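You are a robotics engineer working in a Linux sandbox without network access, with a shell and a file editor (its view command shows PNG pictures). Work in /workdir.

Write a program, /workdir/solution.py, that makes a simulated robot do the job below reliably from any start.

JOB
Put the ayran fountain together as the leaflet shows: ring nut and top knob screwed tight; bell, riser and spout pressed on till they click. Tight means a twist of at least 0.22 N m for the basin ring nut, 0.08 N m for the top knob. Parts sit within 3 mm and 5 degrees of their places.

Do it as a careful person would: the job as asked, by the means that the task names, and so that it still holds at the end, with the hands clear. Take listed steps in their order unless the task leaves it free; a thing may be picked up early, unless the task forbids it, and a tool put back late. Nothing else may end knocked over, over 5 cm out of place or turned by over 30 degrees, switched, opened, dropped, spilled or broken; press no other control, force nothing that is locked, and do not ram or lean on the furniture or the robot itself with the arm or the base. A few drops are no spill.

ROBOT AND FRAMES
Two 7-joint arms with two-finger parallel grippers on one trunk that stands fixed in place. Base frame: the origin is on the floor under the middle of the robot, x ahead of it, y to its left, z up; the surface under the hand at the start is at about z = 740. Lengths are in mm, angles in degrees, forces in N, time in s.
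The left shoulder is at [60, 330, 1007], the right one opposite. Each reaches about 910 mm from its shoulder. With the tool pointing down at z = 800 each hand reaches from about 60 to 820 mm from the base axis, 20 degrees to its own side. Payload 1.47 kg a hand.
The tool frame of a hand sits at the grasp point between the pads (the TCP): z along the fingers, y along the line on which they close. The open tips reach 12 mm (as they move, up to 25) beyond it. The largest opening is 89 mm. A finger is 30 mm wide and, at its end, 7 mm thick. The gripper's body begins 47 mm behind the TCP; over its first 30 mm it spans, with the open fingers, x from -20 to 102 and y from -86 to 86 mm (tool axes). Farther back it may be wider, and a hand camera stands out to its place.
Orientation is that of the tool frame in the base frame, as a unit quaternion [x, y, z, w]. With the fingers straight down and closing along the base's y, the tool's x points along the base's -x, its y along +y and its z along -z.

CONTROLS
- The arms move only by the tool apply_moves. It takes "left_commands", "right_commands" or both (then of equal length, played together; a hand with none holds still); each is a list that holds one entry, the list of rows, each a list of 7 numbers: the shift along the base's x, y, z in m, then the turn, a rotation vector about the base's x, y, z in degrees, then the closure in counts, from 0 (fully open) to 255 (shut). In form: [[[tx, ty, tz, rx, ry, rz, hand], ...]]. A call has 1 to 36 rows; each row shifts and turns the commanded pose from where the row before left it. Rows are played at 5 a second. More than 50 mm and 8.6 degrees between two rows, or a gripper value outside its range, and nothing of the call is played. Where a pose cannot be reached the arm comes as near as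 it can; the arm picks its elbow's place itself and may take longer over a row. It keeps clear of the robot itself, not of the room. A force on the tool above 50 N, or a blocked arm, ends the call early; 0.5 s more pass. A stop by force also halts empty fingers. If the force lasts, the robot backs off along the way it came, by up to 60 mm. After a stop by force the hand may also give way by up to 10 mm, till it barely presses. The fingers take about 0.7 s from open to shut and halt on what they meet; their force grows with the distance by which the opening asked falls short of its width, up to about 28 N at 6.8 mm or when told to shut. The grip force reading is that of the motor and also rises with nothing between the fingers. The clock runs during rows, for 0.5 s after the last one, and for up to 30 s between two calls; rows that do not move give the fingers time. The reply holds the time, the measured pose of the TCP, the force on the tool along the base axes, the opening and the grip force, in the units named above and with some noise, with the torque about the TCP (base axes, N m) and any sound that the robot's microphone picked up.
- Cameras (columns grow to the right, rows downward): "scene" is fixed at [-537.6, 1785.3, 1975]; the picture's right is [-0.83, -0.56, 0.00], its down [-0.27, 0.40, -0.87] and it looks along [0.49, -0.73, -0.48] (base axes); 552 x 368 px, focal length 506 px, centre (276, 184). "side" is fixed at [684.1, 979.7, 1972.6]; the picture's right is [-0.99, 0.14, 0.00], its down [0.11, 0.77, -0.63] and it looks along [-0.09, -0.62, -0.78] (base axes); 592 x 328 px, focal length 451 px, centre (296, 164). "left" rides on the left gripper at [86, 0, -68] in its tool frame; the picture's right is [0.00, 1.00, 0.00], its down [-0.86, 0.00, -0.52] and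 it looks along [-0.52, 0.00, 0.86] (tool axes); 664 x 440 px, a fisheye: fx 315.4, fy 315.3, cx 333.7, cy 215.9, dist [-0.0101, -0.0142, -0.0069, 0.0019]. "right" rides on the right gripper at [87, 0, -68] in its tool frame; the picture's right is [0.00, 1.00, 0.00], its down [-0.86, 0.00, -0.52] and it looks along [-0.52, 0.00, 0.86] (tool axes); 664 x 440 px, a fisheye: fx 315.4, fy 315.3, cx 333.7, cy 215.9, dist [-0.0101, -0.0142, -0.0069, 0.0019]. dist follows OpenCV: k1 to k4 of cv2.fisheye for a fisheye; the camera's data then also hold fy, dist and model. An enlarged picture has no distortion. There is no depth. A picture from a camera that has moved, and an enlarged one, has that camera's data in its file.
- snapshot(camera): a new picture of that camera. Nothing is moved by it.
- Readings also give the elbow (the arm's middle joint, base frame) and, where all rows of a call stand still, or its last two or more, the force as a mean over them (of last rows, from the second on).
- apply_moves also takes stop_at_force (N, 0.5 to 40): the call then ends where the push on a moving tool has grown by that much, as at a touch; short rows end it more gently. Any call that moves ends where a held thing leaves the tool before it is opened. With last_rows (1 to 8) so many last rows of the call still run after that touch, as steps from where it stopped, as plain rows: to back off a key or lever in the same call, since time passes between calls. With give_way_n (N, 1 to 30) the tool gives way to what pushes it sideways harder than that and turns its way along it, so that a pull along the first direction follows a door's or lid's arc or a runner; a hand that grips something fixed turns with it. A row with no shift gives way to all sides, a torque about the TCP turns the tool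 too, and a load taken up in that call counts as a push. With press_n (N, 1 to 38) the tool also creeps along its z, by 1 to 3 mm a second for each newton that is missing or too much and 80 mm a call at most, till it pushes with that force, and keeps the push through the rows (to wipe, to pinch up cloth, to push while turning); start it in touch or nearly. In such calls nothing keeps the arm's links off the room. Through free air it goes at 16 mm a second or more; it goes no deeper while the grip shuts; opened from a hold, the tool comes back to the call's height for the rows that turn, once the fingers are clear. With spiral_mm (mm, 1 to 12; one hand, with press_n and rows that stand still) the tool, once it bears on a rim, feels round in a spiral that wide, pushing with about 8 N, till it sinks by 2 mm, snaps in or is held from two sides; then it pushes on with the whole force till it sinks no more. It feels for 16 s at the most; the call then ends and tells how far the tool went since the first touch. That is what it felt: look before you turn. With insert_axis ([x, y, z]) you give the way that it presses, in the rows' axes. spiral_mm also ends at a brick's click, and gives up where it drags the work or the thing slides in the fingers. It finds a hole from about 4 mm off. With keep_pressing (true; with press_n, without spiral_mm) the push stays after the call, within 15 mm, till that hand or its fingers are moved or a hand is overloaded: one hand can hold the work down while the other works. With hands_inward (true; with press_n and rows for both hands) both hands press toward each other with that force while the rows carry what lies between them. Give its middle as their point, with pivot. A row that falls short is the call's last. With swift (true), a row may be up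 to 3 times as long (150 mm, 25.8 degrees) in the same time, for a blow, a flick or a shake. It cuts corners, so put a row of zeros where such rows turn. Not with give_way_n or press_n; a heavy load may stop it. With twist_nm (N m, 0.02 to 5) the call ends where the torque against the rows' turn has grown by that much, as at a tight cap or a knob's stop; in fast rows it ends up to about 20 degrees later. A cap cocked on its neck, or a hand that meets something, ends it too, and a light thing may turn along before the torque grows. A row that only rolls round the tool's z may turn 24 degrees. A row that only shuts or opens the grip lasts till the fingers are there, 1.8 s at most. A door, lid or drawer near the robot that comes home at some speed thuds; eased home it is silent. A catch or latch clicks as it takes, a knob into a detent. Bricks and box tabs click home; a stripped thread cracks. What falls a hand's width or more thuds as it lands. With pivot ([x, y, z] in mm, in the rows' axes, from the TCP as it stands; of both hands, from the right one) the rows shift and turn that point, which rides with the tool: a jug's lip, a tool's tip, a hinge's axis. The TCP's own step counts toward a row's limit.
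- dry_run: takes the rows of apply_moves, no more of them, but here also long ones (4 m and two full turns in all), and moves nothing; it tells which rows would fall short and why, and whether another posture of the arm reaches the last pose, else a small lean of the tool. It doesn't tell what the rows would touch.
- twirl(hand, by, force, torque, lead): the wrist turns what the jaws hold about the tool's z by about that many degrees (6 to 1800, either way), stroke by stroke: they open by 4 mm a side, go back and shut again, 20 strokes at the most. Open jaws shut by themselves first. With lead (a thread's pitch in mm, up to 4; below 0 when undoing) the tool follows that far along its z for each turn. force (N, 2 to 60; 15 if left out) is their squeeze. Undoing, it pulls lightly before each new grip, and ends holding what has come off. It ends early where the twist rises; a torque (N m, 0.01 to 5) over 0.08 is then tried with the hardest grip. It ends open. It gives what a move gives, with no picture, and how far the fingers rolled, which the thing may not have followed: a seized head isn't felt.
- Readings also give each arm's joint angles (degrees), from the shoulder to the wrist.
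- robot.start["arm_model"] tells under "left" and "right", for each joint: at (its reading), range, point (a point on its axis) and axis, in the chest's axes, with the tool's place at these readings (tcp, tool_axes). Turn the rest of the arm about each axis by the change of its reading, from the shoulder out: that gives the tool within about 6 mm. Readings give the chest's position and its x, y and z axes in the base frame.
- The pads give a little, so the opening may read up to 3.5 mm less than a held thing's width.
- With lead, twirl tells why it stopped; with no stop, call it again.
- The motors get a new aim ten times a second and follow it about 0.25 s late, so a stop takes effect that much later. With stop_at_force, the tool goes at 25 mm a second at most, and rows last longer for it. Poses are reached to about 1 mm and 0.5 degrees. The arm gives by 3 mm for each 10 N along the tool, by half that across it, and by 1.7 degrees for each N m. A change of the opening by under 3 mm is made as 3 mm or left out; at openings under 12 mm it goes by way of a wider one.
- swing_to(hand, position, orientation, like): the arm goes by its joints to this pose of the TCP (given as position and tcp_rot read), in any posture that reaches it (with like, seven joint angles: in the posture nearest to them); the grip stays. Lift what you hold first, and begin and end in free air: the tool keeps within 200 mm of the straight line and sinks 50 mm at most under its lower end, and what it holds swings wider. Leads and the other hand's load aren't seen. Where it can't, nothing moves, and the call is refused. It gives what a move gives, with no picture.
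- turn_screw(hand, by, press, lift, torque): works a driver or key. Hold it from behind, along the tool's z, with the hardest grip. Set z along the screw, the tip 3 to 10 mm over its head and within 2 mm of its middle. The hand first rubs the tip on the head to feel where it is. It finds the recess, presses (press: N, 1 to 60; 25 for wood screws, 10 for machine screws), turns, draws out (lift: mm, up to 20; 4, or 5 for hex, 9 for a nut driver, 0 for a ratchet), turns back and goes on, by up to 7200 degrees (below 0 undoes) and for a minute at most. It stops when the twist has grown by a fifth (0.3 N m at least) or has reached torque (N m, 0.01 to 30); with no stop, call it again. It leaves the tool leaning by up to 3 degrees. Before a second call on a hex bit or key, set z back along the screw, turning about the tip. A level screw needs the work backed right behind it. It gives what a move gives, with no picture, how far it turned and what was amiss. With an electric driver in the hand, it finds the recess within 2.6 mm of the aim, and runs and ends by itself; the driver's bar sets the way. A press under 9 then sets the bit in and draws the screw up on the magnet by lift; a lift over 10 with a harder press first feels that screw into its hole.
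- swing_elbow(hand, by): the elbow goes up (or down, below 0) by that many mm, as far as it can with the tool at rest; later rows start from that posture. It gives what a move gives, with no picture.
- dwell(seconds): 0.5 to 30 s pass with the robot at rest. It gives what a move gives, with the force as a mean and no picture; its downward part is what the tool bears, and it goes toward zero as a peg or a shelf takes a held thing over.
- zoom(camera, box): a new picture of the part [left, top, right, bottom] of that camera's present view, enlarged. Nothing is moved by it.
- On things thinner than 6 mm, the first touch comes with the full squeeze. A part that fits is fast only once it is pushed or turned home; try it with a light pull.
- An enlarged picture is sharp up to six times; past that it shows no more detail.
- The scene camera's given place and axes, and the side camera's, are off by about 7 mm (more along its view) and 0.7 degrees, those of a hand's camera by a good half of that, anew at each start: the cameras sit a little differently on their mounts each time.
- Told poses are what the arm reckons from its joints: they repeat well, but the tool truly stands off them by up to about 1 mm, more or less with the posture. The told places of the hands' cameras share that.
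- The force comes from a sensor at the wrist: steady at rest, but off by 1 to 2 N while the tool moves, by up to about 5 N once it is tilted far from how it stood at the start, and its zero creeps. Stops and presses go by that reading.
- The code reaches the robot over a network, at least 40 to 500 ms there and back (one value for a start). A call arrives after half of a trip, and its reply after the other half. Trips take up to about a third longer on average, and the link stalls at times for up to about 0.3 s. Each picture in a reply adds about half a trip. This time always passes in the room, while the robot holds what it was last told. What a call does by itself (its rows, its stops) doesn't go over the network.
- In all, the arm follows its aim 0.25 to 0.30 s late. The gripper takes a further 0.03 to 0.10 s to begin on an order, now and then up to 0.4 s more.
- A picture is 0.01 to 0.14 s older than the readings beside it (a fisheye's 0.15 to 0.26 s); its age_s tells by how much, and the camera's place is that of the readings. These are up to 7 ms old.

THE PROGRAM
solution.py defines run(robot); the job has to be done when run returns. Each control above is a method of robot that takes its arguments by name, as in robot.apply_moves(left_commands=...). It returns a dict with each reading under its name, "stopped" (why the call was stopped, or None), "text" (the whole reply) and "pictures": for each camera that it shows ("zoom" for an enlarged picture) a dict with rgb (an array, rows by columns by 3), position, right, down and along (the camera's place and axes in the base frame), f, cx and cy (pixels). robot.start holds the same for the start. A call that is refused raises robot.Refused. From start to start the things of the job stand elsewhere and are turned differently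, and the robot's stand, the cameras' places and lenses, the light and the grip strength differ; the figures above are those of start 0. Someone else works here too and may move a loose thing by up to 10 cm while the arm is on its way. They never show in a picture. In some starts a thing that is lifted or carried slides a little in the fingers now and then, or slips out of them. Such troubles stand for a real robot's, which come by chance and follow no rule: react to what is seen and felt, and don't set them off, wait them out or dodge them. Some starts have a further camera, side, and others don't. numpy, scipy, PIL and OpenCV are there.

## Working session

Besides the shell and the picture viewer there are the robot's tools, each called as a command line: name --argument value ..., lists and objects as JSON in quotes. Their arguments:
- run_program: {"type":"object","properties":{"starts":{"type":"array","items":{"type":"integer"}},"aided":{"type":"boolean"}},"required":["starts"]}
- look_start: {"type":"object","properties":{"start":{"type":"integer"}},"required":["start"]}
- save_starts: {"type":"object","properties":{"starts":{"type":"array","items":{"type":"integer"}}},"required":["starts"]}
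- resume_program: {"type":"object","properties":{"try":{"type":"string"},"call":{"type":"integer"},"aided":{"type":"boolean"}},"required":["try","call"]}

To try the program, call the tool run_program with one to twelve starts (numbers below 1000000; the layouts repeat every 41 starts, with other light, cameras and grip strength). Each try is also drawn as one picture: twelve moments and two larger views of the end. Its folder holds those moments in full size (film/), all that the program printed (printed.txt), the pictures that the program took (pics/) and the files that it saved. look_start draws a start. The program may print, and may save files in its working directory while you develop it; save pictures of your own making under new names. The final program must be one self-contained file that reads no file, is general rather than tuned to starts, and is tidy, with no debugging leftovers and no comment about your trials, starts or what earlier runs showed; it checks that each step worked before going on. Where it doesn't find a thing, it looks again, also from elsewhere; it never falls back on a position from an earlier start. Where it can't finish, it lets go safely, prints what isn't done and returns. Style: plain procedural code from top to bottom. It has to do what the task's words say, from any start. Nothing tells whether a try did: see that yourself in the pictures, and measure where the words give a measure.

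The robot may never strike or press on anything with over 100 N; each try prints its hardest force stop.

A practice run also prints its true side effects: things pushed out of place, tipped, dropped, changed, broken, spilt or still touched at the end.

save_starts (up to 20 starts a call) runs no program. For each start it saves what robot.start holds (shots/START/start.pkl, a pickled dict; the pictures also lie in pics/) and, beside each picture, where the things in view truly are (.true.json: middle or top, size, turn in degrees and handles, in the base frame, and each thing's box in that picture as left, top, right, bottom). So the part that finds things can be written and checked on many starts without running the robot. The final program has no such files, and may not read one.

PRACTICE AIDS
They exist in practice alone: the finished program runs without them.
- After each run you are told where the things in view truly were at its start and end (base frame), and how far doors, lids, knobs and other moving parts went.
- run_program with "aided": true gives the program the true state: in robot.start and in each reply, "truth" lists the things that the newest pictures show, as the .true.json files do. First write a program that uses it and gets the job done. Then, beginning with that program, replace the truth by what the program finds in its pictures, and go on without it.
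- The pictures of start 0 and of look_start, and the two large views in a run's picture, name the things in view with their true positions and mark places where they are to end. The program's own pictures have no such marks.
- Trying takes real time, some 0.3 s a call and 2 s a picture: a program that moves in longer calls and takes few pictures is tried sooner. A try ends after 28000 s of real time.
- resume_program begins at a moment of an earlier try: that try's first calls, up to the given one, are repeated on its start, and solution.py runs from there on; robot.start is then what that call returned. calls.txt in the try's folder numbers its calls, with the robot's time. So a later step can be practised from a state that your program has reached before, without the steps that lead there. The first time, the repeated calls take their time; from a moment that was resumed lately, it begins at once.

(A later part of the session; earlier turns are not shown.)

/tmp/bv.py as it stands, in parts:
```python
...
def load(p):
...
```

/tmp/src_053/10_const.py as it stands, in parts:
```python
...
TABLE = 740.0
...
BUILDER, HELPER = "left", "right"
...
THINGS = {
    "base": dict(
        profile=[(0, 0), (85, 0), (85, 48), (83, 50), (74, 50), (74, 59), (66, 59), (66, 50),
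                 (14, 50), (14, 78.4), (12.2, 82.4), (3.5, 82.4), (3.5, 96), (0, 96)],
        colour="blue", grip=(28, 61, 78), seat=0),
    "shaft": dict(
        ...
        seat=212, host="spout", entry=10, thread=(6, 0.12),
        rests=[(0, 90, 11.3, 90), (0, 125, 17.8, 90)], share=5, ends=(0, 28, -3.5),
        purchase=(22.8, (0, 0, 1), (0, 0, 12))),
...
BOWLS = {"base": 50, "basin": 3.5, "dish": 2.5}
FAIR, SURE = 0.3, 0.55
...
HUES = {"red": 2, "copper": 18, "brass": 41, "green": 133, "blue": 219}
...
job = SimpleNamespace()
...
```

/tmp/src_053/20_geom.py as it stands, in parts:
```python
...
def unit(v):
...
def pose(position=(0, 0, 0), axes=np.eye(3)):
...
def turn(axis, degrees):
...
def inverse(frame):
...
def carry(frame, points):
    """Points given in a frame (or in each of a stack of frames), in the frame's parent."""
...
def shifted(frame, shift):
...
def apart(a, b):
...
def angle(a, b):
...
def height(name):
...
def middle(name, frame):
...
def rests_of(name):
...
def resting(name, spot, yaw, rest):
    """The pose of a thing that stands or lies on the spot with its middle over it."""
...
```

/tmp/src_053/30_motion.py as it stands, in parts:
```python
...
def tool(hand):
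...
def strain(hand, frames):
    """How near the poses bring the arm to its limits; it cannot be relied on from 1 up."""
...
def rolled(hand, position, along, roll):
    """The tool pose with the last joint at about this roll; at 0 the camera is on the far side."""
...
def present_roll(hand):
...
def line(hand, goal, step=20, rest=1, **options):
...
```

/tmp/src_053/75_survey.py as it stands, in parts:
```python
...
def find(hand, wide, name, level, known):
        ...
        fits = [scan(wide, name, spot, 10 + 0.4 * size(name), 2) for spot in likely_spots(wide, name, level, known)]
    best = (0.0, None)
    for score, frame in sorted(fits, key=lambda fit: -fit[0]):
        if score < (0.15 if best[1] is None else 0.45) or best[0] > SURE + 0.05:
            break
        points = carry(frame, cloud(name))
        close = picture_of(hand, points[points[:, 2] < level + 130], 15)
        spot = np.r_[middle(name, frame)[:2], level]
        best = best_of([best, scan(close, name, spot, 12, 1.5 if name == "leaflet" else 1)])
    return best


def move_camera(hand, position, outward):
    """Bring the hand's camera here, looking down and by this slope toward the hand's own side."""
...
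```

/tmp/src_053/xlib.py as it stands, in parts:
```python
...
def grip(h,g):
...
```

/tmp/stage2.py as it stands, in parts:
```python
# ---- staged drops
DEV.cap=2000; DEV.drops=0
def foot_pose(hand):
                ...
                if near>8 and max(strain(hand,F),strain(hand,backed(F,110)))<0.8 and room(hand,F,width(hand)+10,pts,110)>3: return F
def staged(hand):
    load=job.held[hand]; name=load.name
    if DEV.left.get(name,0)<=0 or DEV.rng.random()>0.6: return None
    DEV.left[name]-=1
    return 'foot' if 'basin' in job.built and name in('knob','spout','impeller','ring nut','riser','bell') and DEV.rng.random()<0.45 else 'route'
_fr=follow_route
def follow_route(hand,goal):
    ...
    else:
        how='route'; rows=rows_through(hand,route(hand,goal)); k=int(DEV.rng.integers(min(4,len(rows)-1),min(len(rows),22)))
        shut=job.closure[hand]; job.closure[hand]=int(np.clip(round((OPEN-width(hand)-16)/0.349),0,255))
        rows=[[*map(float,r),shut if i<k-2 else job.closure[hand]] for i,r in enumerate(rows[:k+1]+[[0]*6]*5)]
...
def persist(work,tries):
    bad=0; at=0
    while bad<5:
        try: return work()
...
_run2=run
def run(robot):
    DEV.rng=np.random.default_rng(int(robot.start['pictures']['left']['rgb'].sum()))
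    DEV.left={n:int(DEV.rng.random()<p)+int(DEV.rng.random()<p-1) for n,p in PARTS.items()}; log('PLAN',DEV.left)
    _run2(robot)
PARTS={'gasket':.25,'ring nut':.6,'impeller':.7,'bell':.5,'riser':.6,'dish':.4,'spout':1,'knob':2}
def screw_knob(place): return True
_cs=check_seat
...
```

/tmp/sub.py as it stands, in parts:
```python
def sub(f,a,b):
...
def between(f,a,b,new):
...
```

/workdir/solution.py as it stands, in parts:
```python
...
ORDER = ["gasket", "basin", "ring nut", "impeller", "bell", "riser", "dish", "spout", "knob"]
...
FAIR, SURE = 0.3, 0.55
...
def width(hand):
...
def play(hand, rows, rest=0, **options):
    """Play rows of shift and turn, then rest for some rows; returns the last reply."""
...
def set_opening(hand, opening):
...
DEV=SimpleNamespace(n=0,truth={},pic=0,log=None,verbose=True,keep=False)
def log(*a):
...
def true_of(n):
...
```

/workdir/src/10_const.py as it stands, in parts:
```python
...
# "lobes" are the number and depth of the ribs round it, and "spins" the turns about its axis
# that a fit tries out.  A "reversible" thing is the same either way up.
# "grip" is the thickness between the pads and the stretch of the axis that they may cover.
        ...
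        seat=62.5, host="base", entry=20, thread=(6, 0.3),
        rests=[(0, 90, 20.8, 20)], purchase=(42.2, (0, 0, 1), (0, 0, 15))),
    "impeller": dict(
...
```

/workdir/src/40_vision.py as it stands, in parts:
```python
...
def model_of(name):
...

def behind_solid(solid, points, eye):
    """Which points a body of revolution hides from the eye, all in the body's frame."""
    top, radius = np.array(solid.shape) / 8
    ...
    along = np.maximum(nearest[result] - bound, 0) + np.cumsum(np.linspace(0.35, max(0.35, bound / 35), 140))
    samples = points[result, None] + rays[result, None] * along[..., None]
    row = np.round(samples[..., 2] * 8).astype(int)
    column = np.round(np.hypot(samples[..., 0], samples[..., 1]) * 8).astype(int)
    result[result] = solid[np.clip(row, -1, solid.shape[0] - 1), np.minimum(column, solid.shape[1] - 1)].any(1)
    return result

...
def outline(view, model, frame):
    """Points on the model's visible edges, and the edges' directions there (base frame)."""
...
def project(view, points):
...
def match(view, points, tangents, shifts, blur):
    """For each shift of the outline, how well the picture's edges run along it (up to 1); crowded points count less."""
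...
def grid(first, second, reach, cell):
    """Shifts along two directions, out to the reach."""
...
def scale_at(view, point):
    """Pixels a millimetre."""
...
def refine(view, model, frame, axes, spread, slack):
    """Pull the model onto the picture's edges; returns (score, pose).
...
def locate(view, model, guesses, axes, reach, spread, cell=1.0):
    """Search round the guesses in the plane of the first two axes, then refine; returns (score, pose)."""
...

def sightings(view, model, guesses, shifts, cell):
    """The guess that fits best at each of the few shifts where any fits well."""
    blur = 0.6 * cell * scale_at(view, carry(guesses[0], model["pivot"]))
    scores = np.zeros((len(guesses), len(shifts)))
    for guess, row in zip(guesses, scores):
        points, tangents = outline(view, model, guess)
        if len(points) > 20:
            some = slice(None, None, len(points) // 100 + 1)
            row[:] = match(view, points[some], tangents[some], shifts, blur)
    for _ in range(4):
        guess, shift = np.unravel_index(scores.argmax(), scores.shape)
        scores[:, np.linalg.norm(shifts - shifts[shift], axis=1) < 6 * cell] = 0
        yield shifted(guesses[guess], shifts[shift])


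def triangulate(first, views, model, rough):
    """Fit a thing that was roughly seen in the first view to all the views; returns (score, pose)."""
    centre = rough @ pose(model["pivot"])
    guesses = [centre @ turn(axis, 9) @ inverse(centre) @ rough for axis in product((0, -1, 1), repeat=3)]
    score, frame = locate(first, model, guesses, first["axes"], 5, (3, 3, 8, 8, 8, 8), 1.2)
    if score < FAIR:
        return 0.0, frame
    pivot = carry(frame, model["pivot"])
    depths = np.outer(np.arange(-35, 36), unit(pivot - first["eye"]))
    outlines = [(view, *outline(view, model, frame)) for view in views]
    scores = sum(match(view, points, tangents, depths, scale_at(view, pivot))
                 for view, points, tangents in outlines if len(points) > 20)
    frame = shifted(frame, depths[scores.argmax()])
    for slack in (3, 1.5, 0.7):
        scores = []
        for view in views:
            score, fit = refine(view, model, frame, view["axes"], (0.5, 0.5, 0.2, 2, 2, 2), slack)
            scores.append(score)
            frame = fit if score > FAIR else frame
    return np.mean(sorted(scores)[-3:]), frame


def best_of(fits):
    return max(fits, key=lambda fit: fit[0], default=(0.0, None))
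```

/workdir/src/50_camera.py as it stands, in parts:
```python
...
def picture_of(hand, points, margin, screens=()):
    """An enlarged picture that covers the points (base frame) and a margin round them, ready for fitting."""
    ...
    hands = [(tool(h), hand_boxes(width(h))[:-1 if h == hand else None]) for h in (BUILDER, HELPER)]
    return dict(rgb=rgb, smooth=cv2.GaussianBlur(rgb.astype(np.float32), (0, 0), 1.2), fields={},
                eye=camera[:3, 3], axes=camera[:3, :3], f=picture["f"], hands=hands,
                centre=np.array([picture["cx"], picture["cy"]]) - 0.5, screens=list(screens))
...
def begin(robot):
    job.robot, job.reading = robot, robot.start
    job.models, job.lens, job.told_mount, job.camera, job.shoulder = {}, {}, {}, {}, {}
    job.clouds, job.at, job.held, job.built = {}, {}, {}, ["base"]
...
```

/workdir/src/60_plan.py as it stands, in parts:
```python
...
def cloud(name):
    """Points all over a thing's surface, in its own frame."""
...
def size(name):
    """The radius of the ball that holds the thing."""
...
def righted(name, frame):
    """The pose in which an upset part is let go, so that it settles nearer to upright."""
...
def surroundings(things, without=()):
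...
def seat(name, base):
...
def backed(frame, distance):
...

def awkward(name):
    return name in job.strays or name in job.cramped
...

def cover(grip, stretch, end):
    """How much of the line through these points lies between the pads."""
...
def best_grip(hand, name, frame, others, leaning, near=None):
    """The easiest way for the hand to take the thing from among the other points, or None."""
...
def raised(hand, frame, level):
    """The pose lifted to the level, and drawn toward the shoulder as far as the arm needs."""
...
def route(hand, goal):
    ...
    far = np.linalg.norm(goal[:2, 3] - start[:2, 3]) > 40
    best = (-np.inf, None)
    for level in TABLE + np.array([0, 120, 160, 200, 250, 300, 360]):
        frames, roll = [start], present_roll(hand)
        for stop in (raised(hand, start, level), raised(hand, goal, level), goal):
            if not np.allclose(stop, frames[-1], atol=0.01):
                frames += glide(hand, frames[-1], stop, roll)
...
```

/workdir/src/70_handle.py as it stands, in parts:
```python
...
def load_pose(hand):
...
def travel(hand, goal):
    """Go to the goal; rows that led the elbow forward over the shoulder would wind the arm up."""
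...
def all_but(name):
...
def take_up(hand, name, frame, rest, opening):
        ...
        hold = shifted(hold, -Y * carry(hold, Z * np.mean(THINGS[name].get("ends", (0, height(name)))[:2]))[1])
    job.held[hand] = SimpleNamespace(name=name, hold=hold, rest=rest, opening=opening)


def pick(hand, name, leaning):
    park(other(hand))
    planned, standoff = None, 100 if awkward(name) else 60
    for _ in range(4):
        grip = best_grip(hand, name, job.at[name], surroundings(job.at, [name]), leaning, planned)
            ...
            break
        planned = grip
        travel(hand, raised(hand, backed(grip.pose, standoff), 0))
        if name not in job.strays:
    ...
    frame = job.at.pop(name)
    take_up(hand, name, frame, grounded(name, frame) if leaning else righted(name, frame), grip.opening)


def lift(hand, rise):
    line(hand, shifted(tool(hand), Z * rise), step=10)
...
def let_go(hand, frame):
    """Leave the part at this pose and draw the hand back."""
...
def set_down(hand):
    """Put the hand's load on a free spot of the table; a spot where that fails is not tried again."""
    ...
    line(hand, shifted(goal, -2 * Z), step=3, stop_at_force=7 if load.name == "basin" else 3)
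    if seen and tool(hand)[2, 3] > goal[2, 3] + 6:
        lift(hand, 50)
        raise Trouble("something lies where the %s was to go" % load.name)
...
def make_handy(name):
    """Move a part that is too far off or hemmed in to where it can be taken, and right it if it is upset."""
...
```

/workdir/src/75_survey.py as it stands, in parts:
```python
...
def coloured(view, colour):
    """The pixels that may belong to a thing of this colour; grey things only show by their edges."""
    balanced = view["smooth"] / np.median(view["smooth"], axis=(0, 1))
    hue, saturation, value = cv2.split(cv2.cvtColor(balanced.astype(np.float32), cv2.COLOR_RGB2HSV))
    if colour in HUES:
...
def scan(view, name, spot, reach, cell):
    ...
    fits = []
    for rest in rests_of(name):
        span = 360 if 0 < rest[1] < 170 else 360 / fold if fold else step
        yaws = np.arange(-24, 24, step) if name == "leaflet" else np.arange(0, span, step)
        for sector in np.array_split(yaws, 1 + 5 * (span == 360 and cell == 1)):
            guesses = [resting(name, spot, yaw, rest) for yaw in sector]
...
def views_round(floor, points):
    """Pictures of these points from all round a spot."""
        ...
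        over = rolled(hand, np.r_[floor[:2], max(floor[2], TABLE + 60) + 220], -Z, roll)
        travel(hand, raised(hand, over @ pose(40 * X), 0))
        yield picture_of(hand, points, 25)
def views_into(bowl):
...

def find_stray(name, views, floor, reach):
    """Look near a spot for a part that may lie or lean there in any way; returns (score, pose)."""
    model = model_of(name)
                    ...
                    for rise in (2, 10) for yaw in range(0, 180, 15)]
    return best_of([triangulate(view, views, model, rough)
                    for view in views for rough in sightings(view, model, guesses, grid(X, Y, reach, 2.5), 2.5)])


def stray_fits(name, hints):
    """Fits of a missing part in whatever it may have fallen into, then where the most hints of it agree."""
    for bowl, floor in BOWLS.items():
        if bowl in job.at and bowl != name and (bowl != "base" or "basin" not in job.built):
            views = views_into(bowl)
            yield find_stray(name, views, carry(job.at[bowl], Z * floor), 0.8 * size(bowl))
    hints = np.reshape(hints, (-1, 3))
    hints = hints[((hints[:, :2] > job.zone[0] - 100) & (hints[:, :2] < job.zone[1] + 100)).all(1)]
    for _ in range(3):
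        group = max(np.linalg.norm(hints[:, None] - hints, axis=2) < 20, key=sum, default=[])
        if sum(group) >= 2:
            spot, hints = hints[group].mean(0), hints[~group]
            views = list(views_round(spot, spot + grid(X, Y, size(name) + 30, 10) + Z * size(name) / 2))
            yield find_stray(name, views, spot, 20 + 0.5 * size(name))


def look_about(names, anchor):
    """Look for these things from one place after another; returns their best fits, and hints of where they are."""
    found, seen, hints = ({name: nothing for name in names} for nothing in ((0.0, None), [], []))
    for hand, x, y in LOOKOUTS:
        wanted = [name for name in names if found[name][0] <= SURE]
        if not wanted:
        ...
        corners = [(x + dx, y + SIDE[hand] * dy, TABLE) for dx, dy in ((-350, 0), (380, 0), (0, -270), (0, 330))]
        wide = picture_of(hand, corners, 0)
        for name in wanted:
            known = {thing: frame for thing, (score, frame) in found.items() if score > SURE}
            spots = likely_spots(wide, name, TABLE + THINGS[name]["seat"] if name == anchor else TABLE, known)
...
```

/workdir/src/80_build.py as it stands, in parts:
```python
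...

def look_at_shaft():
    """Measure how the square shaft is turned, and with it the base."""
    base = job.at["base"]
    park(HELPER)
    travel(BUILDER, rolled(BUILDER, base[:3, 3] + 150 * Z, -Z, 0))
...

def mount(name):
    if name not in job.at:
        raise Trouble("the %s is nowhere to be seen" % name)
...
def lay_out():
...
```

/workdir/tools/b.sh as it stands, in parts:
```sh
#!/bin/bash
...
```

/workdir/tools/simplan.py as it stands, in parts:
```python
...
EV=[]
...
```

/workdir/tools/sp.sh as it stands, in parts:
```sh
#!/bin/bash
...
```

```bash
cd /workdir; python3 - <<'E'
exec(open('/tmp/sub.py').read())
sub('10_const.py',"rests=[(0, 90, 11.3, 90), (0, 125, 17.8, 90)], share=5","rests=[(0, 90, 11.3, 90), (0, 104, 14, 90), (0, 125, 17.8, 90)], share=5")
sub('40_vision.py','''def behind_solid(solid, points, eye):
''','''def in_solid(solid, points):
    """Which points, given in its frame, lie within a body of revolution."""
    row = np.round(points[..., 2] * 8).astype(int)
    column = np.round(np.hypot(points[..., 0], points[..., 1]) * 8).astype(int)
    return solid[np.clip(row, -1, solid.shape[0] - 1), np.minimum(column, solid.shape[1] - 1)] > 0


def behind_solid(solid, points, eye):
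''')
sub('40_vision.py','''    samples = points[result, None] + rays[result, None] * along[..., None]
    row = np.round(samples[..., 2] * 8).astype(int)
    column = np.round(np.hypot(samples[..., 0], samples[..., 1]) * 8).astype(int)
    result[result] = solid[np.clip(row, -1, solid.shape[0] - 1), np.minimum(column, solid.shape[1] - 1)].any(1)
''','''    result[result] = in_solid(solid, points[result, None] + rays[result, None] * along[..., None]).any(1)
''')
between('40_vision.py','def sightings(','def best_of(','''def sightings(view, model, guesses, shifts, cell):
    """The guesses that fit best at each of the few shifts where any fits well."""
    blur = 0.6 * cell * scale_at(view, carry(guesses[0], model["pivot"]))
    scores = np.zeros((len(guesses), len(shifts)))
    for guess, row in zip(guesses, scores):
        points, tangents = outline(view, model, guess)
        if len(points) > 20:
            some = slice(None, None, len(points) // 100 + 1)
            row[:] = match(view, points[some], tangents[some], shifts, blur)
    for _ in range(4):
        near = np.linalg.norm(shifts - shifts[scores.max(0).argmax()], axis=1) < 6 * cell
        best = np.argsort(-scores[:, near].max(1))[:60]
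        yield [shifted(guesses[k], shifts[near][scores[k, near].argmax()]) for k in best]
        scores[:, near] = 0


def triangulate(first, views, model, guesses):
    """Fit a thing that was roughly seen in the first view to all the views; returns (score, pose)."""
    for _ in range(2):
        score, frame = locate(first, model, guesses, first["axes"], 4, (3, 3, 8, 8, 8, 8), 1)
        if score < FAIR:
            return 0.0, frame
        centre = frame @ pose(model["pivot"])
        guesses = [centre @ turn(axis, 9) @ inverse(centre) @ frame for axis in product((0, -1, 1), repeat=3)]
    pivot = centre[:3, 3]
    depths = np.outer(np.arange(-35, 36), unit(pivot - first["eye"]))
    outlines = [(view, *outline(view, model, frame)) for view in views]
    scores = sum(match(view, points, tangents, depths, scale_at(view, pivot))
                 for view, points, tangents in outlines if len(points) > 20)
    frame = shifted(frame, depths[scores.argmax()])
    for slack in (3, 1.5, 0.7):
        scores = []
        for view in views:
            score, fit = best_of([refine(view, model, frame @ turn(Z, spin), view["axes"], (0.5, 0.5, 0.2, 2, 2, 2), slack)
                                  for spin in (model["spins"] if "lobes" in model else [0])])
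            scores.append(score)
            frame = fit if score > FAIR else frame
    return np.mean(sorted(scores)[-3:]), frame


''')
sub('75_survey.py','''def find_stray(name, views, floor, reach):
''','''def sunk(name, frame):
    """Whether the thing would be partly within the table or within another thing."""
    points = carry(frame, cloud(name))
    within = points[:, 2] < TABLE - 4
    for thing, place in all_but(name):
        within |= in_solid(cv2.erode(model_of(thing)["solid"], np.ones((41, 41))), carry(inverse(place), points))
    return within.mean() > 0.02


def find_stray(name, views, floor, reach):
''')
sub('75_survey.py','''    return best_of([triangulate(view, views, model, rough)
                    for view in views for rough in sightings(view, model, guesses, grid(X, Y, reach, 2.5), 2.5)])
''','''    fits = [triangulate(view, views, model, likely)
            for view in views for likely in sightings(view, model, guesses, grid(X, Y, reach, 2.5), 2.5)]
    job.fits = fits
    return best_of([(score, frame) for score, frame in fits if score and not sunk(name, frame)])
''')
E
cat /tmp/sub.py; tools/b.sh; cat > /tmp/t4.py <<'E'
exec(open('/tmp/bv.py').read())
import glob,time
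NAMES={"base":"fountain base","gasket":"basin gasket","basin":"copper basin","ring nut":"basin ring nut","impeller":"pump impeller","bell":"pump bell","riser":"riser tube","dish":"foam dish","spout":"twin spout","knob":"top knob"}
for p in sys.argv[1:]:
    d=pickle.load(open('/workdir/runs/'+p,'rb')); vs=[]
    for v in d['views']:
        v['rgb']=cv2.imdecode(v.pop('png'),1); v['fields']={}; v['smooth']=cv2.GaussianBlur(v['rgb'].astype(np.float32),(0,0),1.2); vs.append(v)
    job.at=d['at']; name=d['name']; t=time.time()
    if 'bowl' in d: d['floor']=carry(job.at[d['bowl']],Z*BOWLS[d['bowl']]); d['reach']=0.8*size(d['bowl'])
    s,f=S.find_stray(name,vs,d['floor'],d['reach']); tr=d['truth'][NAMES[name]]
    print(p,name,'%.2f'%s,f is not None and (middle(name,f).round(),round(angle(f[:3,2],Z))),tr['centre'],tr['tilt'],'%.0fs'%(time.time()-t),
      ' '.join('%.2f%s/d%.0f/t%.0f'%(a,'S'*int(sunk(name,b)),np.linalg.norm(middle(name,b)-tr['centre']),angle(b[:3,2],Z)) for a,b in sorted(job.fits,key=lambda x:-x[0])[:5] if a),flush=True)
E
export OMP_NUM_THREADS=1; (python3 /tmp/t4.py 055_start203/s_479.pkl 055_start202/s_680.pkl 055_start207/s_216.pkl > /tmp/a.txt 2>&1 & python3 /tmp/t4.py 055_start203/s_641.pkl 055_start207/s_511.pkl 055_start202/s_691.pkl > /tmp/b.txt 2>&1; wait); cat /tmp/a.txt /tmp/b.txt
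```

```text
def sub(f,a,b):
    s=open('/workdir/src/'+f).read(); assert s.count(a)==1,(f,s.count(a),a); open('/workdir/src/'+f,'w').write(s.replace(a,b))
def between(f,a,b,new):
    s=open('/workdir/src/'+f).read(); i=s.index(a); j=s.index(b,i) if b else len(s); open('/workdir/src/'+f,'w').write(s[:i]+new+s[j:])
055_start203/s_479.pkl knob 0.58 (array([413.,  47., 754.]), 105) [413.0, 47.0, 751.0] 104 66s 0.58/d3/t105 0.57/d3/t105 0.45/d6/t16 0.44/d8/t19 0.44/d4/t26
055_start202/s_680.pkl knob 0.31 (array([604.,  15., 820.]), 34) [604.0, 57.0, 812.0] 125 112s 0.32S/d147/t18 0.31/d42/t34 0.30S/d77/t74 0.29/d16/t25 0.27S/d66/t65
055_start207/s_216.pkl knob 0.52 (array([681., 343., 756.]), 37) [523.0, 143.0, 751.0] 104 94s 0.60S/d252/t24 0.54S/d250/t26 0.52/d255/t37 0.50S/d256/t149 0.49S/d246/t32
055_start203/s_641.pkl knob 0.55 (array([412.,  48., 754.]), 104) [413.0, 47.0, 751.0] 104 63s 0.55/d3/t104 0.45/d7/t15 0.44/d5/t19 0.44/d5/t6 0.42/d7/t12
055_start207/s_511.pkl knob 0.00 False [523.0, 143.0, 751.0] 104 103s 0.54S/d214/t29 0.52S/d214/t25 0.51S/d211/t23 0.51S/d213/t29 0.48S/d211/t20
055_start202/s_691.pkl knob 0.26 (array([617.,  70., 904.]), 73) [604.0, 57.0, 812.0] 125 83s 0.45S/d154/t12 0.45S/d153/t12 0.39S/d153/t14 0.39S/d153/t11 0.38S/d154/t8
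```

```bash
cd /workdir; python3 - <<'E'
exec(open('/tmp/sub.py').read())
sub('50_camera.py','fields={},\n','fields={}, hand=hand,\n')
sub('50_camera.py','job.models, job.lens, job.told_mount, job.camera, job.shoulder = {}, {}, {}, {}, {}','job.models, job.lens, job.told_mount, job.camera, job.white, job.shoulder = {}, {}, {}, {}, {}, {}')
sub('75_survey.py','''    balanced = view["smooth"] / np.median(view["smooth"], axis=(0, 1))
''','''    balanced = view["smooth"] / job.white[view["hand"]]
''')
sub('75_survey.py','''        wide = picture_of(hand, corners, 0)
''','''        wide = picture_of(hand, corners, 0)
        job.white[hand] = np.median(wide["smooth"], axis=(0, 1))
''')
sub('75_survey.py','''def find_stray(name, views, floor, reach):
''','''def colour_share(name, frame, views):
    """How much of the thing would have its colour, in the view where that is most."""
    if THINGS[name]["colour"] not in HUES:
        return 1.0
    pixels = [project(view, carry(frame, cloud(name)))[None].astype(np.float32) for view in views]
    return max(cv2.remap(coloured(view, THINGS[name]["colour"]).astype(np.uint8), where, None, cv2.INTER_NEAREST).mean()
               for view, where in zip(views, pixels))


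def find_stray(name, views, floor, reach):
''')
E
tools/b.sh; sed -i "s/^    job.at=d\['at'\]; /    job.white={'left':np.median(cv2.imread(glob.glob('\/workdir\/runs\/'+p.split('\/')[0]+'\/pics\/000_left.*g')[0])[...,::-1],axis=(0,1))}; [v.setdefault('hand','left') for v in vs]\n    job.at=d['at']; /; s/'%.2f%s\/d%.0f\/t%.0f'%(a,/'%.2f c%.2f%s\/d%.0f\/t%.0f'%(a,colour_share(name,b,vs),/; s/\[:5\] if a/[:7] if a/" /tmp/t4.py; ls runs/055_start202/pics | head -5
export OMP_NUM_THREADS=1; (python3 /tmp/t4.py 055_start202/s_680.pkl 055_start207/s_216.pkl 052_start97/s_175.pkl > /tmp/a.txt 2>&1 & python3 /tmp/t4.py 055_start203/s_641.pkl 052_start90/s_355.pkl 055_start209/s_130.pkl > /tmp/b.txt 2>&1; wait); cat /tmp/a.txt /tmp/b.txt
```

```text
000_left.json
000_left.png
000_right.json
000_right.png
000_scene.json
055_start202/s_680.pkl knob 0.31 (array([604.,  15., 820.]), 34) [604.0, 57.0, 812.0] 125 103s 0.32 c0.86S/d147/t18 0.31 c0.49/d42/t34 0.30 c0.05S/d77/t74 0.29 c0.30/d16/t25 0.27 c0.03S/d66/t65 0.26 c0.02/d85/t45 0.25 c0.00/d101/t89
055_start207/s_216.pkl knob 0.52 (array([681., 343., 756.]), 37) [523.0, 143.0, 751.0] 104 90s 0.60 c0.00S/d252/t24 0.54 c0.00S/d250/t26 0.52 c0.00/d255/t37 0.50 c0.00S/d256/t149 0.49 c0.00S/d246/t32 0.48 c0.00S/d248/t148 0.47 c0.00S/d254/t151
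052_start97/s_175.pkl impeller 0.78 (array([564.,  62., 811.]), 180) [564.0, 60.0, 811.0] 180 126s 0.78 c0.50/d2/t180 0.78 c0.50/d1/t180 0.78 c0.50/d1/t180 0.78 c0.50/d1/t180 0.77 c0.50/d1/t180 0.77 c0.50/d2/t180 0.47 c0.53/d3/t16
055_start203/s_641.pkl knob 0.55 (array([412.,  48., 754.]), 104) [413.0, 47.0, 751.0] 104 61s 0.55 c0.95/d3/t104 0.45 c0.99/d7/t15 0.44 c0.95/d5/t19 0.44 c0.95/d5/t6 0.42 c0.99/d7/t12 0.41 c0.99/d8/t14 0.36 c1.00/d7/t15
052_start90/s_355.pkl spout 0.69 (array([390.,  10., 912.]), 55) [390.0, 10.0, 913.0] 54 72s 0.69 c0.76/d1/t55 0.69 c0.76/d1/t55 0.69 c0.76/d1/t55 0.52 c0.69/d1/t55 0.30 c0.67/d10/t59 0.18 c0.49/d11/t44 0.17 c0.06/d61/t58
055_start209/s_130.pkl dish 0.90 (array([ 591., -179.,  768.]), 24) [592.0, -180.0, 769.0] 24 60s 0.90 c1.00/d2/t24 0.90 c1.00/d2/t24 0.90 c1.00/d2/t24 0.90 c1.00/d2/t24 0.89 c1.00/d2/t24 0.89 c1.00/d2/t24 0.60 c0.99/d11/t156
```

```bash
cd /workdir; python3 - <<'E'
exec(open('/tmp/sub.py').read())
between('75_survey.py','def colour_share(','def find_stray(','''def has_colour(name, frame, views):
    """Whether at least two of the views show the thing's colour where it would be."""
    colour, points = THINGS[name]["colour"], carry(frame, cloud(name))
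    shares = [cv2.remap(coloured(view, colour).astype(np.uint8), project(view, points)[None].astype(np.float32),
                        None, cv2.INTER_NEAREST).mean() for view in views]
    return colour not in HUES or np.sum(np.greater(shares, 0.15)) >= 2


''')
sub('75_survey.py','''    job.fits = fits
    return best_of([(score, frame) for score, frame in fits if score and not sunk(name, frame)])
''','''    return best_of([(score, frame) for score, frame in fits
                    if score and not sunk(name, frame) and has_colour(name, frame, views)])


def find_near(name, spot):
    views = list(views_round(spot, spot + grid(X, Y, size(name) + 30, 10) + Z * size(name) / 2))
    return find_stray(name, views, spot, 20 + 0.5 * size(name))
''')
between('75_survey.py','def stray_fits(','def look_about(','''def stray_fits(name, hints):
    """Fits of a missing part where it was half made out, in what it may have fallen into, and where hints agree."""
    if name in job.at:
        yield find_near(name, np.r_[middle(name, job.at[name])[:2], TABLE])
    for bowl, floor in BOWLS.items():
        if bowl in job.at and bowl != name and (bowl != "base" or "basin" not in job.built):
            views = views_into(bowl)
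            score, frame = find_stray(name, views, carry(job.at[bowl], Z * floor), 0.8 * size(bowl))
            yield score, frame
            if score > 0.2:
                yield find_near(name, np.r_[middle(name, frame)[:2], job.at[bowl][2, 3] + floor])
    hints = np.reshape(hints, (-1, 3))
    hints = hints[((hints[:, :2] > job.zone[0] - 100) & (hints[:, :2] < job.zone[1] + 100)).all(1)]
    for _ in range(3):
        group = max(np.linalg.norm(hints[:, None] - hints, axis=2) < 20, key=sum, default=[])
        if sum(group) >= 2:
            yield find_near(name, hints[group].mean(0))
            hints = hints[~group]


''')
sub('75_survey.py','over @ pose(40 * X), 0))','over @ pose(80 * X), 0))')
sub('40_vision.py','''            score, fit = best_of([refine(view, model, frame @ turn(Z, spin), view["axes"], (0.5, 0.5, 0.2, 2, 2, 2), slack)
                                  for spin in (model["spins"] if "lobes" in model else [0])])
''','''            score, fit = best_of([refine(view, model, frame @ spin, view["axes"], (0.5, 0.5, 0.2, 2, 2, 2), slack)
                                  for spin in spins])
''')
sub('40_vision.py','''    frame = shifted(frame, depths[scores.argmax()])
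''','''    frame = shifted(frame, depths[scores.argmax()])
    spins = [turn(Z, degrees) for degrees in (model["spins"] if "lobes" in model else [0])]
''')
E
grep -n "views_round" -A9 src/75_survey.py | head -30; cat tools/simstray.py
```

```text
81:def views_round(floor, points):
82-    """Pictures of these points from all round a spot."""
83-    hand = BUILDER if floor[1] > -40 else HELPER
84-    park(other(hand))
85-    for roll in range(-120, 121, 60):
86-        over = rolled(hand, np.r_[floor[:2], max(floor[2], TABLE + 60) + 220], -Z, roll)
87-        travel(hand, raised(hand, over @ pose(80 * X), 0))
88-        yield picture_of(hand, points, 25)
89-
90-
--
94:    for view in views_round(carry(frame, Z * BOWLS[bowl]), carry(frame, cloud(bowl))):
95-        score, found = locate(view, model_of(bowl), [frame], np.eye(3), 12, (3, 3, 0.1, 0, 0, 0))
96-        if score > FAIR:
97-            views.append(view)
98-            seen_at.append(found[:3, 3])
99-    place = np.mean(seen_at or [frame[:3, 3]], axis=0)
100-    if is_on(bowl):
101-        move_fountain(place)
102-    else:
103-        job.at[bowl] = pose(place)
--
143:    views = list(views_round(spot, spot + grid(X, Y, size(name) + 30, 10) + Z * size(name) / 2))
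144-    return find_stray(name, views, spot, 20 + 0.5 * size(name))
145-
146-
147-def stray_fits(name, hints):
148-    """Fits of a missing part where it was half made out, in what it may have fallen into, and where hints agree."""
149-    if name in job.at:
150-        yield find_near(name, np.r_[middle(name, job.at[name])[:2], TABLE])
# offline: parts dropped (no dynamics) into the mounted basin / dish; is there a grip?
import sys,time; sys.path.insert(0,'/workdir')
from solution import *
import solution as S
job.models={};job.clouds={};job.strays=set();job.cramped=set();job.blocked=[]
job.shoulder={'left':np.array([60,330,1007.]),'right':np.array([60,-330,1007.])}
rng=np.random.default_rng(int(sys.argv[1]))
WHERE=sys.argv[3]
for name in sys.argv[4:]:
    ok=0;n=0;t0=time.time();out=[]
    while n<int(sys.argv[2]):
        base=pose((rng.uniform(480,650),rng.uniform(20,130),TABLE))
        job.at={k:seat(k,base) for k in ['base']+ORDER[:ORDER.index(name)]}
        bowl='base' if name=='gasket' else 'basin'
        indish=WHERE=='dish'
        if indish: bowl='dish'
        a=rng.uniform(0,2*np.pi); r=rng.uniform(22,38) if indish else rng.uniform(40,66)
        rest=rests_of(name)[rng.integers(len(rests_of(name)))]
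        if name=='riser': rest=rests_of(name)[1]
        spot=job.at[bowl][:3,3]+(r*np.cos(a),r*np.sin(a),BOWLS[bowl])
        F=resting(name,spot,rng.uniform(0,360),rest)
        if WHERE=='foot':
            a=rng.uniform(0.5*np.pi,1.5*np.pi); bowl='foot'
            F=resting(name,base[:3,3]+(200*np.cos(a),200*np.sin(a),0),rng.uniform(0,360),rest)
            while np.linalg.norm((carry(F,cloud(name))-base[:3,3])[:,:2],axis=1).min()>86: F=shifted(F,-0.5*np.array([np.cos(a),np.sin(a),0]))
            r=np.linalg.norm((middle(name,F)-base[:3,3])[:2])
        oth=surroundings(job.at); P=carry(F,cloud(name))
        def inside(P):
            for k,f in job.at.items():
                l=carry(inverse(f),P); s=model_of(k)['solid']; row=np.round(l[:,2]*8).astype(int); col=np.round(np.hypot(l[:,0],l[:,1])*8).astype(int)
                if s[np.clip(row,-1,s.shape[0]-1),np.minimum(col,s.shape[1]-1)].any(): return True
        up=0.6
        while inside(P+up*Z) and up<26: up+=1
        if up>(25 if indish else 8): continue
        F=shifted(F,up*Z); n+=1; job.strays={name} if WHERE!='foot' else set(); job.cramped=set()
        g=best_grip('left',name,F,oth,True) or best_grip('right',name,F,oth,True)
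        if not g:
            job.cramped={name}; opts=rough_pinches(name,F); S.rough_pinches=lambda *a:opts
            g=best_grip('left',name,F,oth,True) or best_grip('right',name,F,oth,True)
            if g: g.hand='*%.1f'%([c for p,_,c in opts if p is g.pose][0]/2)+g.hand[0]
        ok+=bool(g)
        rad=angle(F[:3,2]*(1,1,0)+1e-9,np.array([np.cos(a),np.sin(a),0]))
        out.append('%s r%.0f t%.0f a%.0f:%s'%(bowl[0],r,rest[1],rad,'%s lean%.0f w%.0f+%.0f c%.0f'%(g.hand[:5],angle(g.pose[:3,2],-Z),g.thickness,g.opening-g.thickness,g.cost) if g else 'NONE'))
    print(name,ok,'/',n,'%.0fs each'%((time.time()-t0)/n),' | '.join(out),flush=True)
```

```bash
cd /workdir; python3 - <<'E'
exec(open('/tmp/sub.py').read())
sub('75_survey.py','''        over = rolled(hand, np.r_[floor[:2], max(floor[2], TABLE + 60) + 220], -Z, roll)
        travel(hand, raised(hand, over @ pose(80 * X), 0))
        yield picture_of(hand, points, 25)
''','''        over = rolled(hand, np.r_[floor[:2], max(floor[2], TABLE + 60) + 220], -Z, roll)
        outlook = raised(hand, over @ pose(80 * X), 0)
        if strain(hand, outlook) < 1:
            travel(hand, outlook)
            yield picture_of(hand, points, 25)
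''')
sub('75_survey.py','''    for rest in rests_of(name):
        span''','''    for rest in rests_of(name):
        if rest[1] > 170 and "reversible" in THINGS[name]:
            continue
        span''')
sub('10_const.py','rests=[(0, 90, 20.8, 20)], purchase','rests=[(0, 90, 20.8, 20), (0, 179.5, 16, 90)], purchase')
sub('10_const.py','A "reversible" thing is the same either way up.','A "reversible" thing looks the same either way up.')
between('60_plan.py','def awkward(','def cover(','''def awkward(name, grip):
    """Whether the hand has little room round this grip, but for the way along its fingers."""
    by_the_basin = "basin" in job.built and np.linalg.norm((grip - job.at["base"])[:2, 3]) < 150
    return by_the_basin or name in job.strays or name in job.cramped


def withdrawn(name, grip):
    """Where the hand goes first with the part."""
    return backed(grip, 100) if awkward(name, grip) else shifted(grip, 50 * Z)


''')
sub('60_plan.py','''    best = (-np.inf, None)
    for level in TABLE + np.array([0, 120, 160, 200, 250, 300, 360]):
        frames, roll = [start], present_roll(hand)
        for stop in (raised(hand, start, level), raised(hand, goal, level), goal):
''','''    away = unit((start[:3, 3] - points[tree.query(start[:3, 3] + 30 * Z)[1]]) * (1, 1, 0))
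    best = (-np.inf, None, 0)
    for sidestep, level in product((0, 50), TABLE + np.array([0, 120, 160, 200, 250, 300, 360])):
        if sidestep and best[2] > 1:
            break
        frames, roll, aside = [start], present_roll(hand), shifted(start, sidestep * away)
        for stop in (aside, raised(hand, aside, level), raised(hand, goal, level), goal):
''')
sub('70_handle.py','''    planned, standoff = None, 100 if awkward(name) else 60
''','''    planned = None
''')
sub('70_handle.py','''        planned = grip
''','''        planned, standoff = grip, 100 if awkward(name, grip.pose) else 60
''')
sub('70_handle.py','''else righted(name, frame), grip.opening)
''','''else righted(name, frame), grip.opening)
    if "basin" in job.built:
        clear_the_rim(hand)
''')
sub('70_handle.py','''def pick(hand, name, leaning):
''','''def clear_the_rim(hand):
    """Draw a part that was taken at the fountain's foot out from under the basin's rim."""
    points = (carry(load_pose(hand), cloud(job.held[hand].name)) - job.at["base"][:3, 3]) * (1, 1, 0)
    distance = np.linalg.norm(points, axis=1).min()
    if 80 < distance < 116:
        line(hand, shifted(tool(hand), (120 - distance) * unit(points.mean(0)) + 4 * Z), step=5)


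def pick(hand, name, leaning):
''')
sub('70_handle.py','''rest=rest, opening=opening)''','''rest=rest, opening=opening, tries=0)''')
sub('70_handle.py','''    if seen and tool(hand)[2, 3] > goal[2, 3] + 6:
''','''    load.tries += 1
    if seen and tool(hand)[2, 3] > goal[2, 3] + 6 and load.tries < 3:
''')
sub('80_build.py','''def mount(name):
''','''def turn_nut_over():
    """The nut's thread takes one way up only; if it lifts off its seat, it is put down as the wrong way up."""
    pick(BUILDER, "ring nut", False)
    nut, start = job.held[BUILDER], load_pose(BUILDER)
    if line(BUILDER, shifted(tool(BUILDER), 45 * Z), step=3, stop_at_force=6)["stopped"]:
        let_go(BUILDER, start)
    else:
        flip = pose(height("ring nut") * Z) @ turn(X, 180)
        nut.hold, nut.rest = nut.hold @ flip, nut.rest @ flip
        set_down(BUILDER)


def mount(name):
''')
sub('80_build.py','''        look_at_shaft()
    if is_on''','''        look_at_shaft()
    if name == "ring nut" and apart(job.at[name], seat(name, job.at["base"])) < 1:
        turn_nut_over()
    if is_on''')
E
tools/b.sh; grep -n "def unit" -A3 src/20_geom.py; grep -n "def apart" -A3 src/20_geom.py
cat > /tmp/t5.py <<'E'
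import sys; sys.argv=['x']
exec(open('/workdir/tools/simplan.py').read().split("if __name__")[0])
for st in (3,7,10,22,30,35):
    load(st); lay_out()
    for n in ('gasket','basin'): mount(n)
    name='ring nut'; job.at[name]=seat(name,job.at['base']); EV.clear()
    pick('left',name,False); nut=job.held['left']; flip = pose(height("ring nut") * Z) @ turn(X, 180)
    nut.hold, nut.rest = nut.hold @ flip, nut.rest @ flip
    set_down('left'); print(job.at[name][:3,2].round(2),job.at[name][:3,3].round(),end=' ')
    g=best_grip('left',name,job.at[name],surroundings(job.at,[name]),False); print(g and (round(g.cost),round(angle(g.pose[:3,2],-Z))),end=' ')
    make_handy(name); print(st,EV,job.at[name][:3,2].round(2))
    name='knob'; job.at[name]=resting(name,np.r_[middle(name,job.at[name])[:2],TABLE],st*40,rests_of(name)[2]); EV.clear(); make_handy(name); print('   knob',EV)
E
python3 /tmp/t5.py
```

```text
2:def unit(v):
3-    return v / np.linalg.norm(v, axis=-1, keepdims=True)
4-
5-
41:def apart(a, b):
42-    return np.linalg.norm(a[:3, 3] - b[:3, 3])
43-
44-
[ 0.    0.01 -1.  ] [609. 245. 756.] (23, 40) 3 ['l:ring nut', 'l:ring nut^40E', 'l:ring nutE'] [0. 0. 1.]
   knob ['r:knob']
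[-0.   -0.01 -1.  ] [510. -50. 756.] (25, 35) 7 ['l:ring nut', 'r:ring nut^40E', 'r:ring nutE'] [0. 0. 1.]
   knob ['r:knob']
[-0.    0.01 -1.  ] [597. 284. 756.] (23, 40) 10 ['l:ring nut', 'l:ring nut^40E', 'l:ring nutE'] [0. 0. 1.]
   knob ['r:knob']
[ 0.    0.01 -1.  ] [658. 259. 756.] (23, 40) 22 ['l:ring nut', 'l:ring nut^40E', 'l:ring nutE'] [0. 0. 1.]
   knob ['r:knob']
[-0.   -0.01 -1.  ] [ 442. -238.  756.] None 30 ['l:ring nut', 'r:ring nut^40E', 'r:ring nutE'] [0. 0. 1.]
   knob ['r:knob']
[ 0.01  0.01 -1.  ] [626. 256. 756.] (26, 35) 35 ['l:ring nut', 'l:ring nut^34E', 'l:ring nutE'] [0. 0. 1.]
   knob ['r:knob']
```

```bash
cd /workdir; python3 - <<'E'
exec(open('/tmp/sub.py').read())
sub('60_plan.py','''points[tree.query(start[:3, 3] + 30 * Z)[1]]) * (1, 1, 0))''','''points[tree.query(start[:3, 3] + 30 * Z)[1]]) * (1, 1, 0) + 1e-9)''')
between('75_survey.py','    fits = [triangulate(view','def find_near(','''    best = (0.0, None)
    for view in views:
        for likely in sightings(view, model, guesses, grid(X, Y, reach, 2.5), 2.5):
            score, frame = triangulate(view, views, model, likely)
            if score > best[0] and not sunk(name, frame) and has_colour(name, frame, views):
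                best = (score, frame)
        if best[0] > SURE + 0.1:
            break
    return best


''')
s=open('/tmp/stage2.py').read()
a=s.index('def staged(hand)'); b=s.index('_fr=follow_route')
s=s[:a]+'''def staged(hand):
    name=job.held[hand].name
    if not DEV.left.get(name) or 'basin' not in job.built or ORDER[len(job.built)-1]!=name: return None
    if DEV.left[name][0] in('basin','dish') and sys._getframe(3).f_code.co_name!='line_up': return None
    return DEV.left[name].pop(0)
'''+s[b:]
s=s.replace('''    else:
        how='route';''','''    elif how in('basin','dish'):
        c=job.at['base'][:3,3]; d=unit((tool(hand)[:3,3]-c)*(1,1,0))
        if how=='dish': d=job.at['spout'][:3,0]*np.sign(job.at['spout'][:3,0]@d)
        _fr(hand,rolled(hand,c+d*(DEV.rng.uniform(30,38) if how=='dish' else DEV.rng.uniform(72,80))+Z*(250+height(name)),-Z,0))
        set_opening(hand,width(hand)+16); play(hand,[],8); del job.held[hand]
    else:
        how='route';''')
a=s.index('    DEV.left={'); b=s.index('def screw_knob')
s=s[:a]+'''    rng=DEV.rng; DEV.flip=rng.random()<0.22; DEV.left={}
    if not DEV.flip:
        DEV.left={str(n):['foot'] for n in rng.choice(['ring nut','impeller','bell','riser','spout'],1)}
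        DEV.left['knob']=[str(k) for k in rng.permutation(['foot','basin',rng.choice(['dish','route'])])]
    log('PLAN',DEV.flip,DEV.left); print('PLAN',DEV.flip,DEV.left)
    _run2(robot)
_mount=mount
def mount(name):
    if name=='ring nut' and DEV.flip:
        DEV.flip=False; job.at[name]=resting(name,job.at[name][:3,3],0,rests_of(name)[2]); make_handy(name); true_of(name)
    _mount(name)
'''+s[b:]
s=s.replace('DEV.cap=2000','DEV.cap=1900').replace('while bad<5','while bad<4')
open('/tmp/stage3.py','w').write(s)
E
tools/b.sh; awk 'length>120 {print FILENAME": "FNR": "length}' solution.py; tools/sp.sh 1 "FAIL|UNH|HIT|Error"; tools/b.sh + < /tmp/stage3.py; sed -n '/^def staged/,$p' /tmp/stage3.py | head -40; python3 - <<'E'
import sys; sys.path.insert(0,'/workdir')
import solution
print('import ok')
E
python3 -m pyflakes solution.py 2>/dev/null | grep -v redefinition | head
```

```text
def staged(hand):
    name=job.held[hand].name
    if not DEV.left.get(name) or 'basin' not in job.built or ORDER[len(job.built)-1]!=name: return None
    if DEV.left[name][0] in('basin','dish') and sys._getframe(3).f_code.co_name!='line_up': return None
    return DEV.left[name].pop(0)
_fr=follow_route
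def follow_route(hand,goal):
    how=hand in job.held and sys._getframe(2).f_code.co_name!='swing_over' and sys._getframe(1).f_code.co_name=='travel' and staged(hand)
    if not how: return _fr(hand,goal)
    name=job.held[hand].name; F=how=='foot' and foot_pose(hand)
    if how=='foot' and F is not None:
        _fr(hand,raised(hand,backed(F,110),0)); line(hand,backed(F,20),rest=2); line(hand,F,step=4,stop_at_force=5)
        set_opening(hand,width(hand)+8); play(hand,[],4); del job.held[hand]; line(hand,backed(tool(hand),110),step=12)
    elif how in('basin','dish'):
        c=job.at['base'][:3,3]; d=unit((tool(hand)[:3,3]-c)*(1,1,0))
        if how=='dish': d=job.at['spout'][:3,0]*np.sign(job.at['spout'][:3,0]@d)
        _fr(hand,rolled(hand,c+d*(DEV.rng.uniform(30,38) if how=='dish' else DEV.rng.uniform(72,80))+Z*(250+height(name)),-Z,0))
        set_opening(hand,width(hand)+16); play(hand,[],8); del job.held[hand]
    else:
        how='route'; rows=rows_through(hand,route(hand,goal)); k=int(DEV.rng.integers(min(4,len(rows)-1),min(len(rows),22)))
        shut=job.closure[hand]; job.closure[hand]=int(np.clip(round((OPEN-width(hand)-16)/0.349),0,255))
        rows=[[*map(float,r),shut if i<k-2 else job.closure[hand]] for i,r in enumerate(rows[:k+1]+[[0]*6]*5)]
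        del job.held[hand]; call('apply_moves',**{hand+'_commands':[rows]})
    DEV.drops+=1; log('== DROP',name,how,'tool',tool(hand)[:3,3].round(),'base',job.at['base'][:2,3].round())
    try: true_of(name)
    except KeyError: pass
    raise Trouble('staged %s drop of the %s'%(how,name))
def persist(work,tries):
    bad=0; at=0
    while bad<4:
        try: return work()
        except (Trouble, job.robot.Refused) as trouble:
            print('Starting over: t%d'%job.reading['time'],trouble); bad=0 if 'staged' in str(trouble) or len(job.built)>at else bad+1; at=len(job.built)
_run2=run
def run(robot):
    DEV.rng=np.random.default_rng(int(robot.start['pictures']['left']['rgb'].sum()))
    rng=DEV.rng; DEV.flip=rng.random()<0.22; DEV.left={}
    if not DEV.flip:
        DEV.left={str(n):['foot'] for n in rng.choice(['ring nut','impeller','bell','riser','spout'],1)}
        DEV.left['knob']=[str(k) for k in rng.permutation(['foot','basin',rng.choice(['dish','route'])])]
import ok
```

```bash
cd /workdir; rm -rf /tmp/src_056; cp -r src /tmp/src_056; df -h /workdir | tail -1
```

```text
/dev/vda        252G   23G   59G  29% /
```

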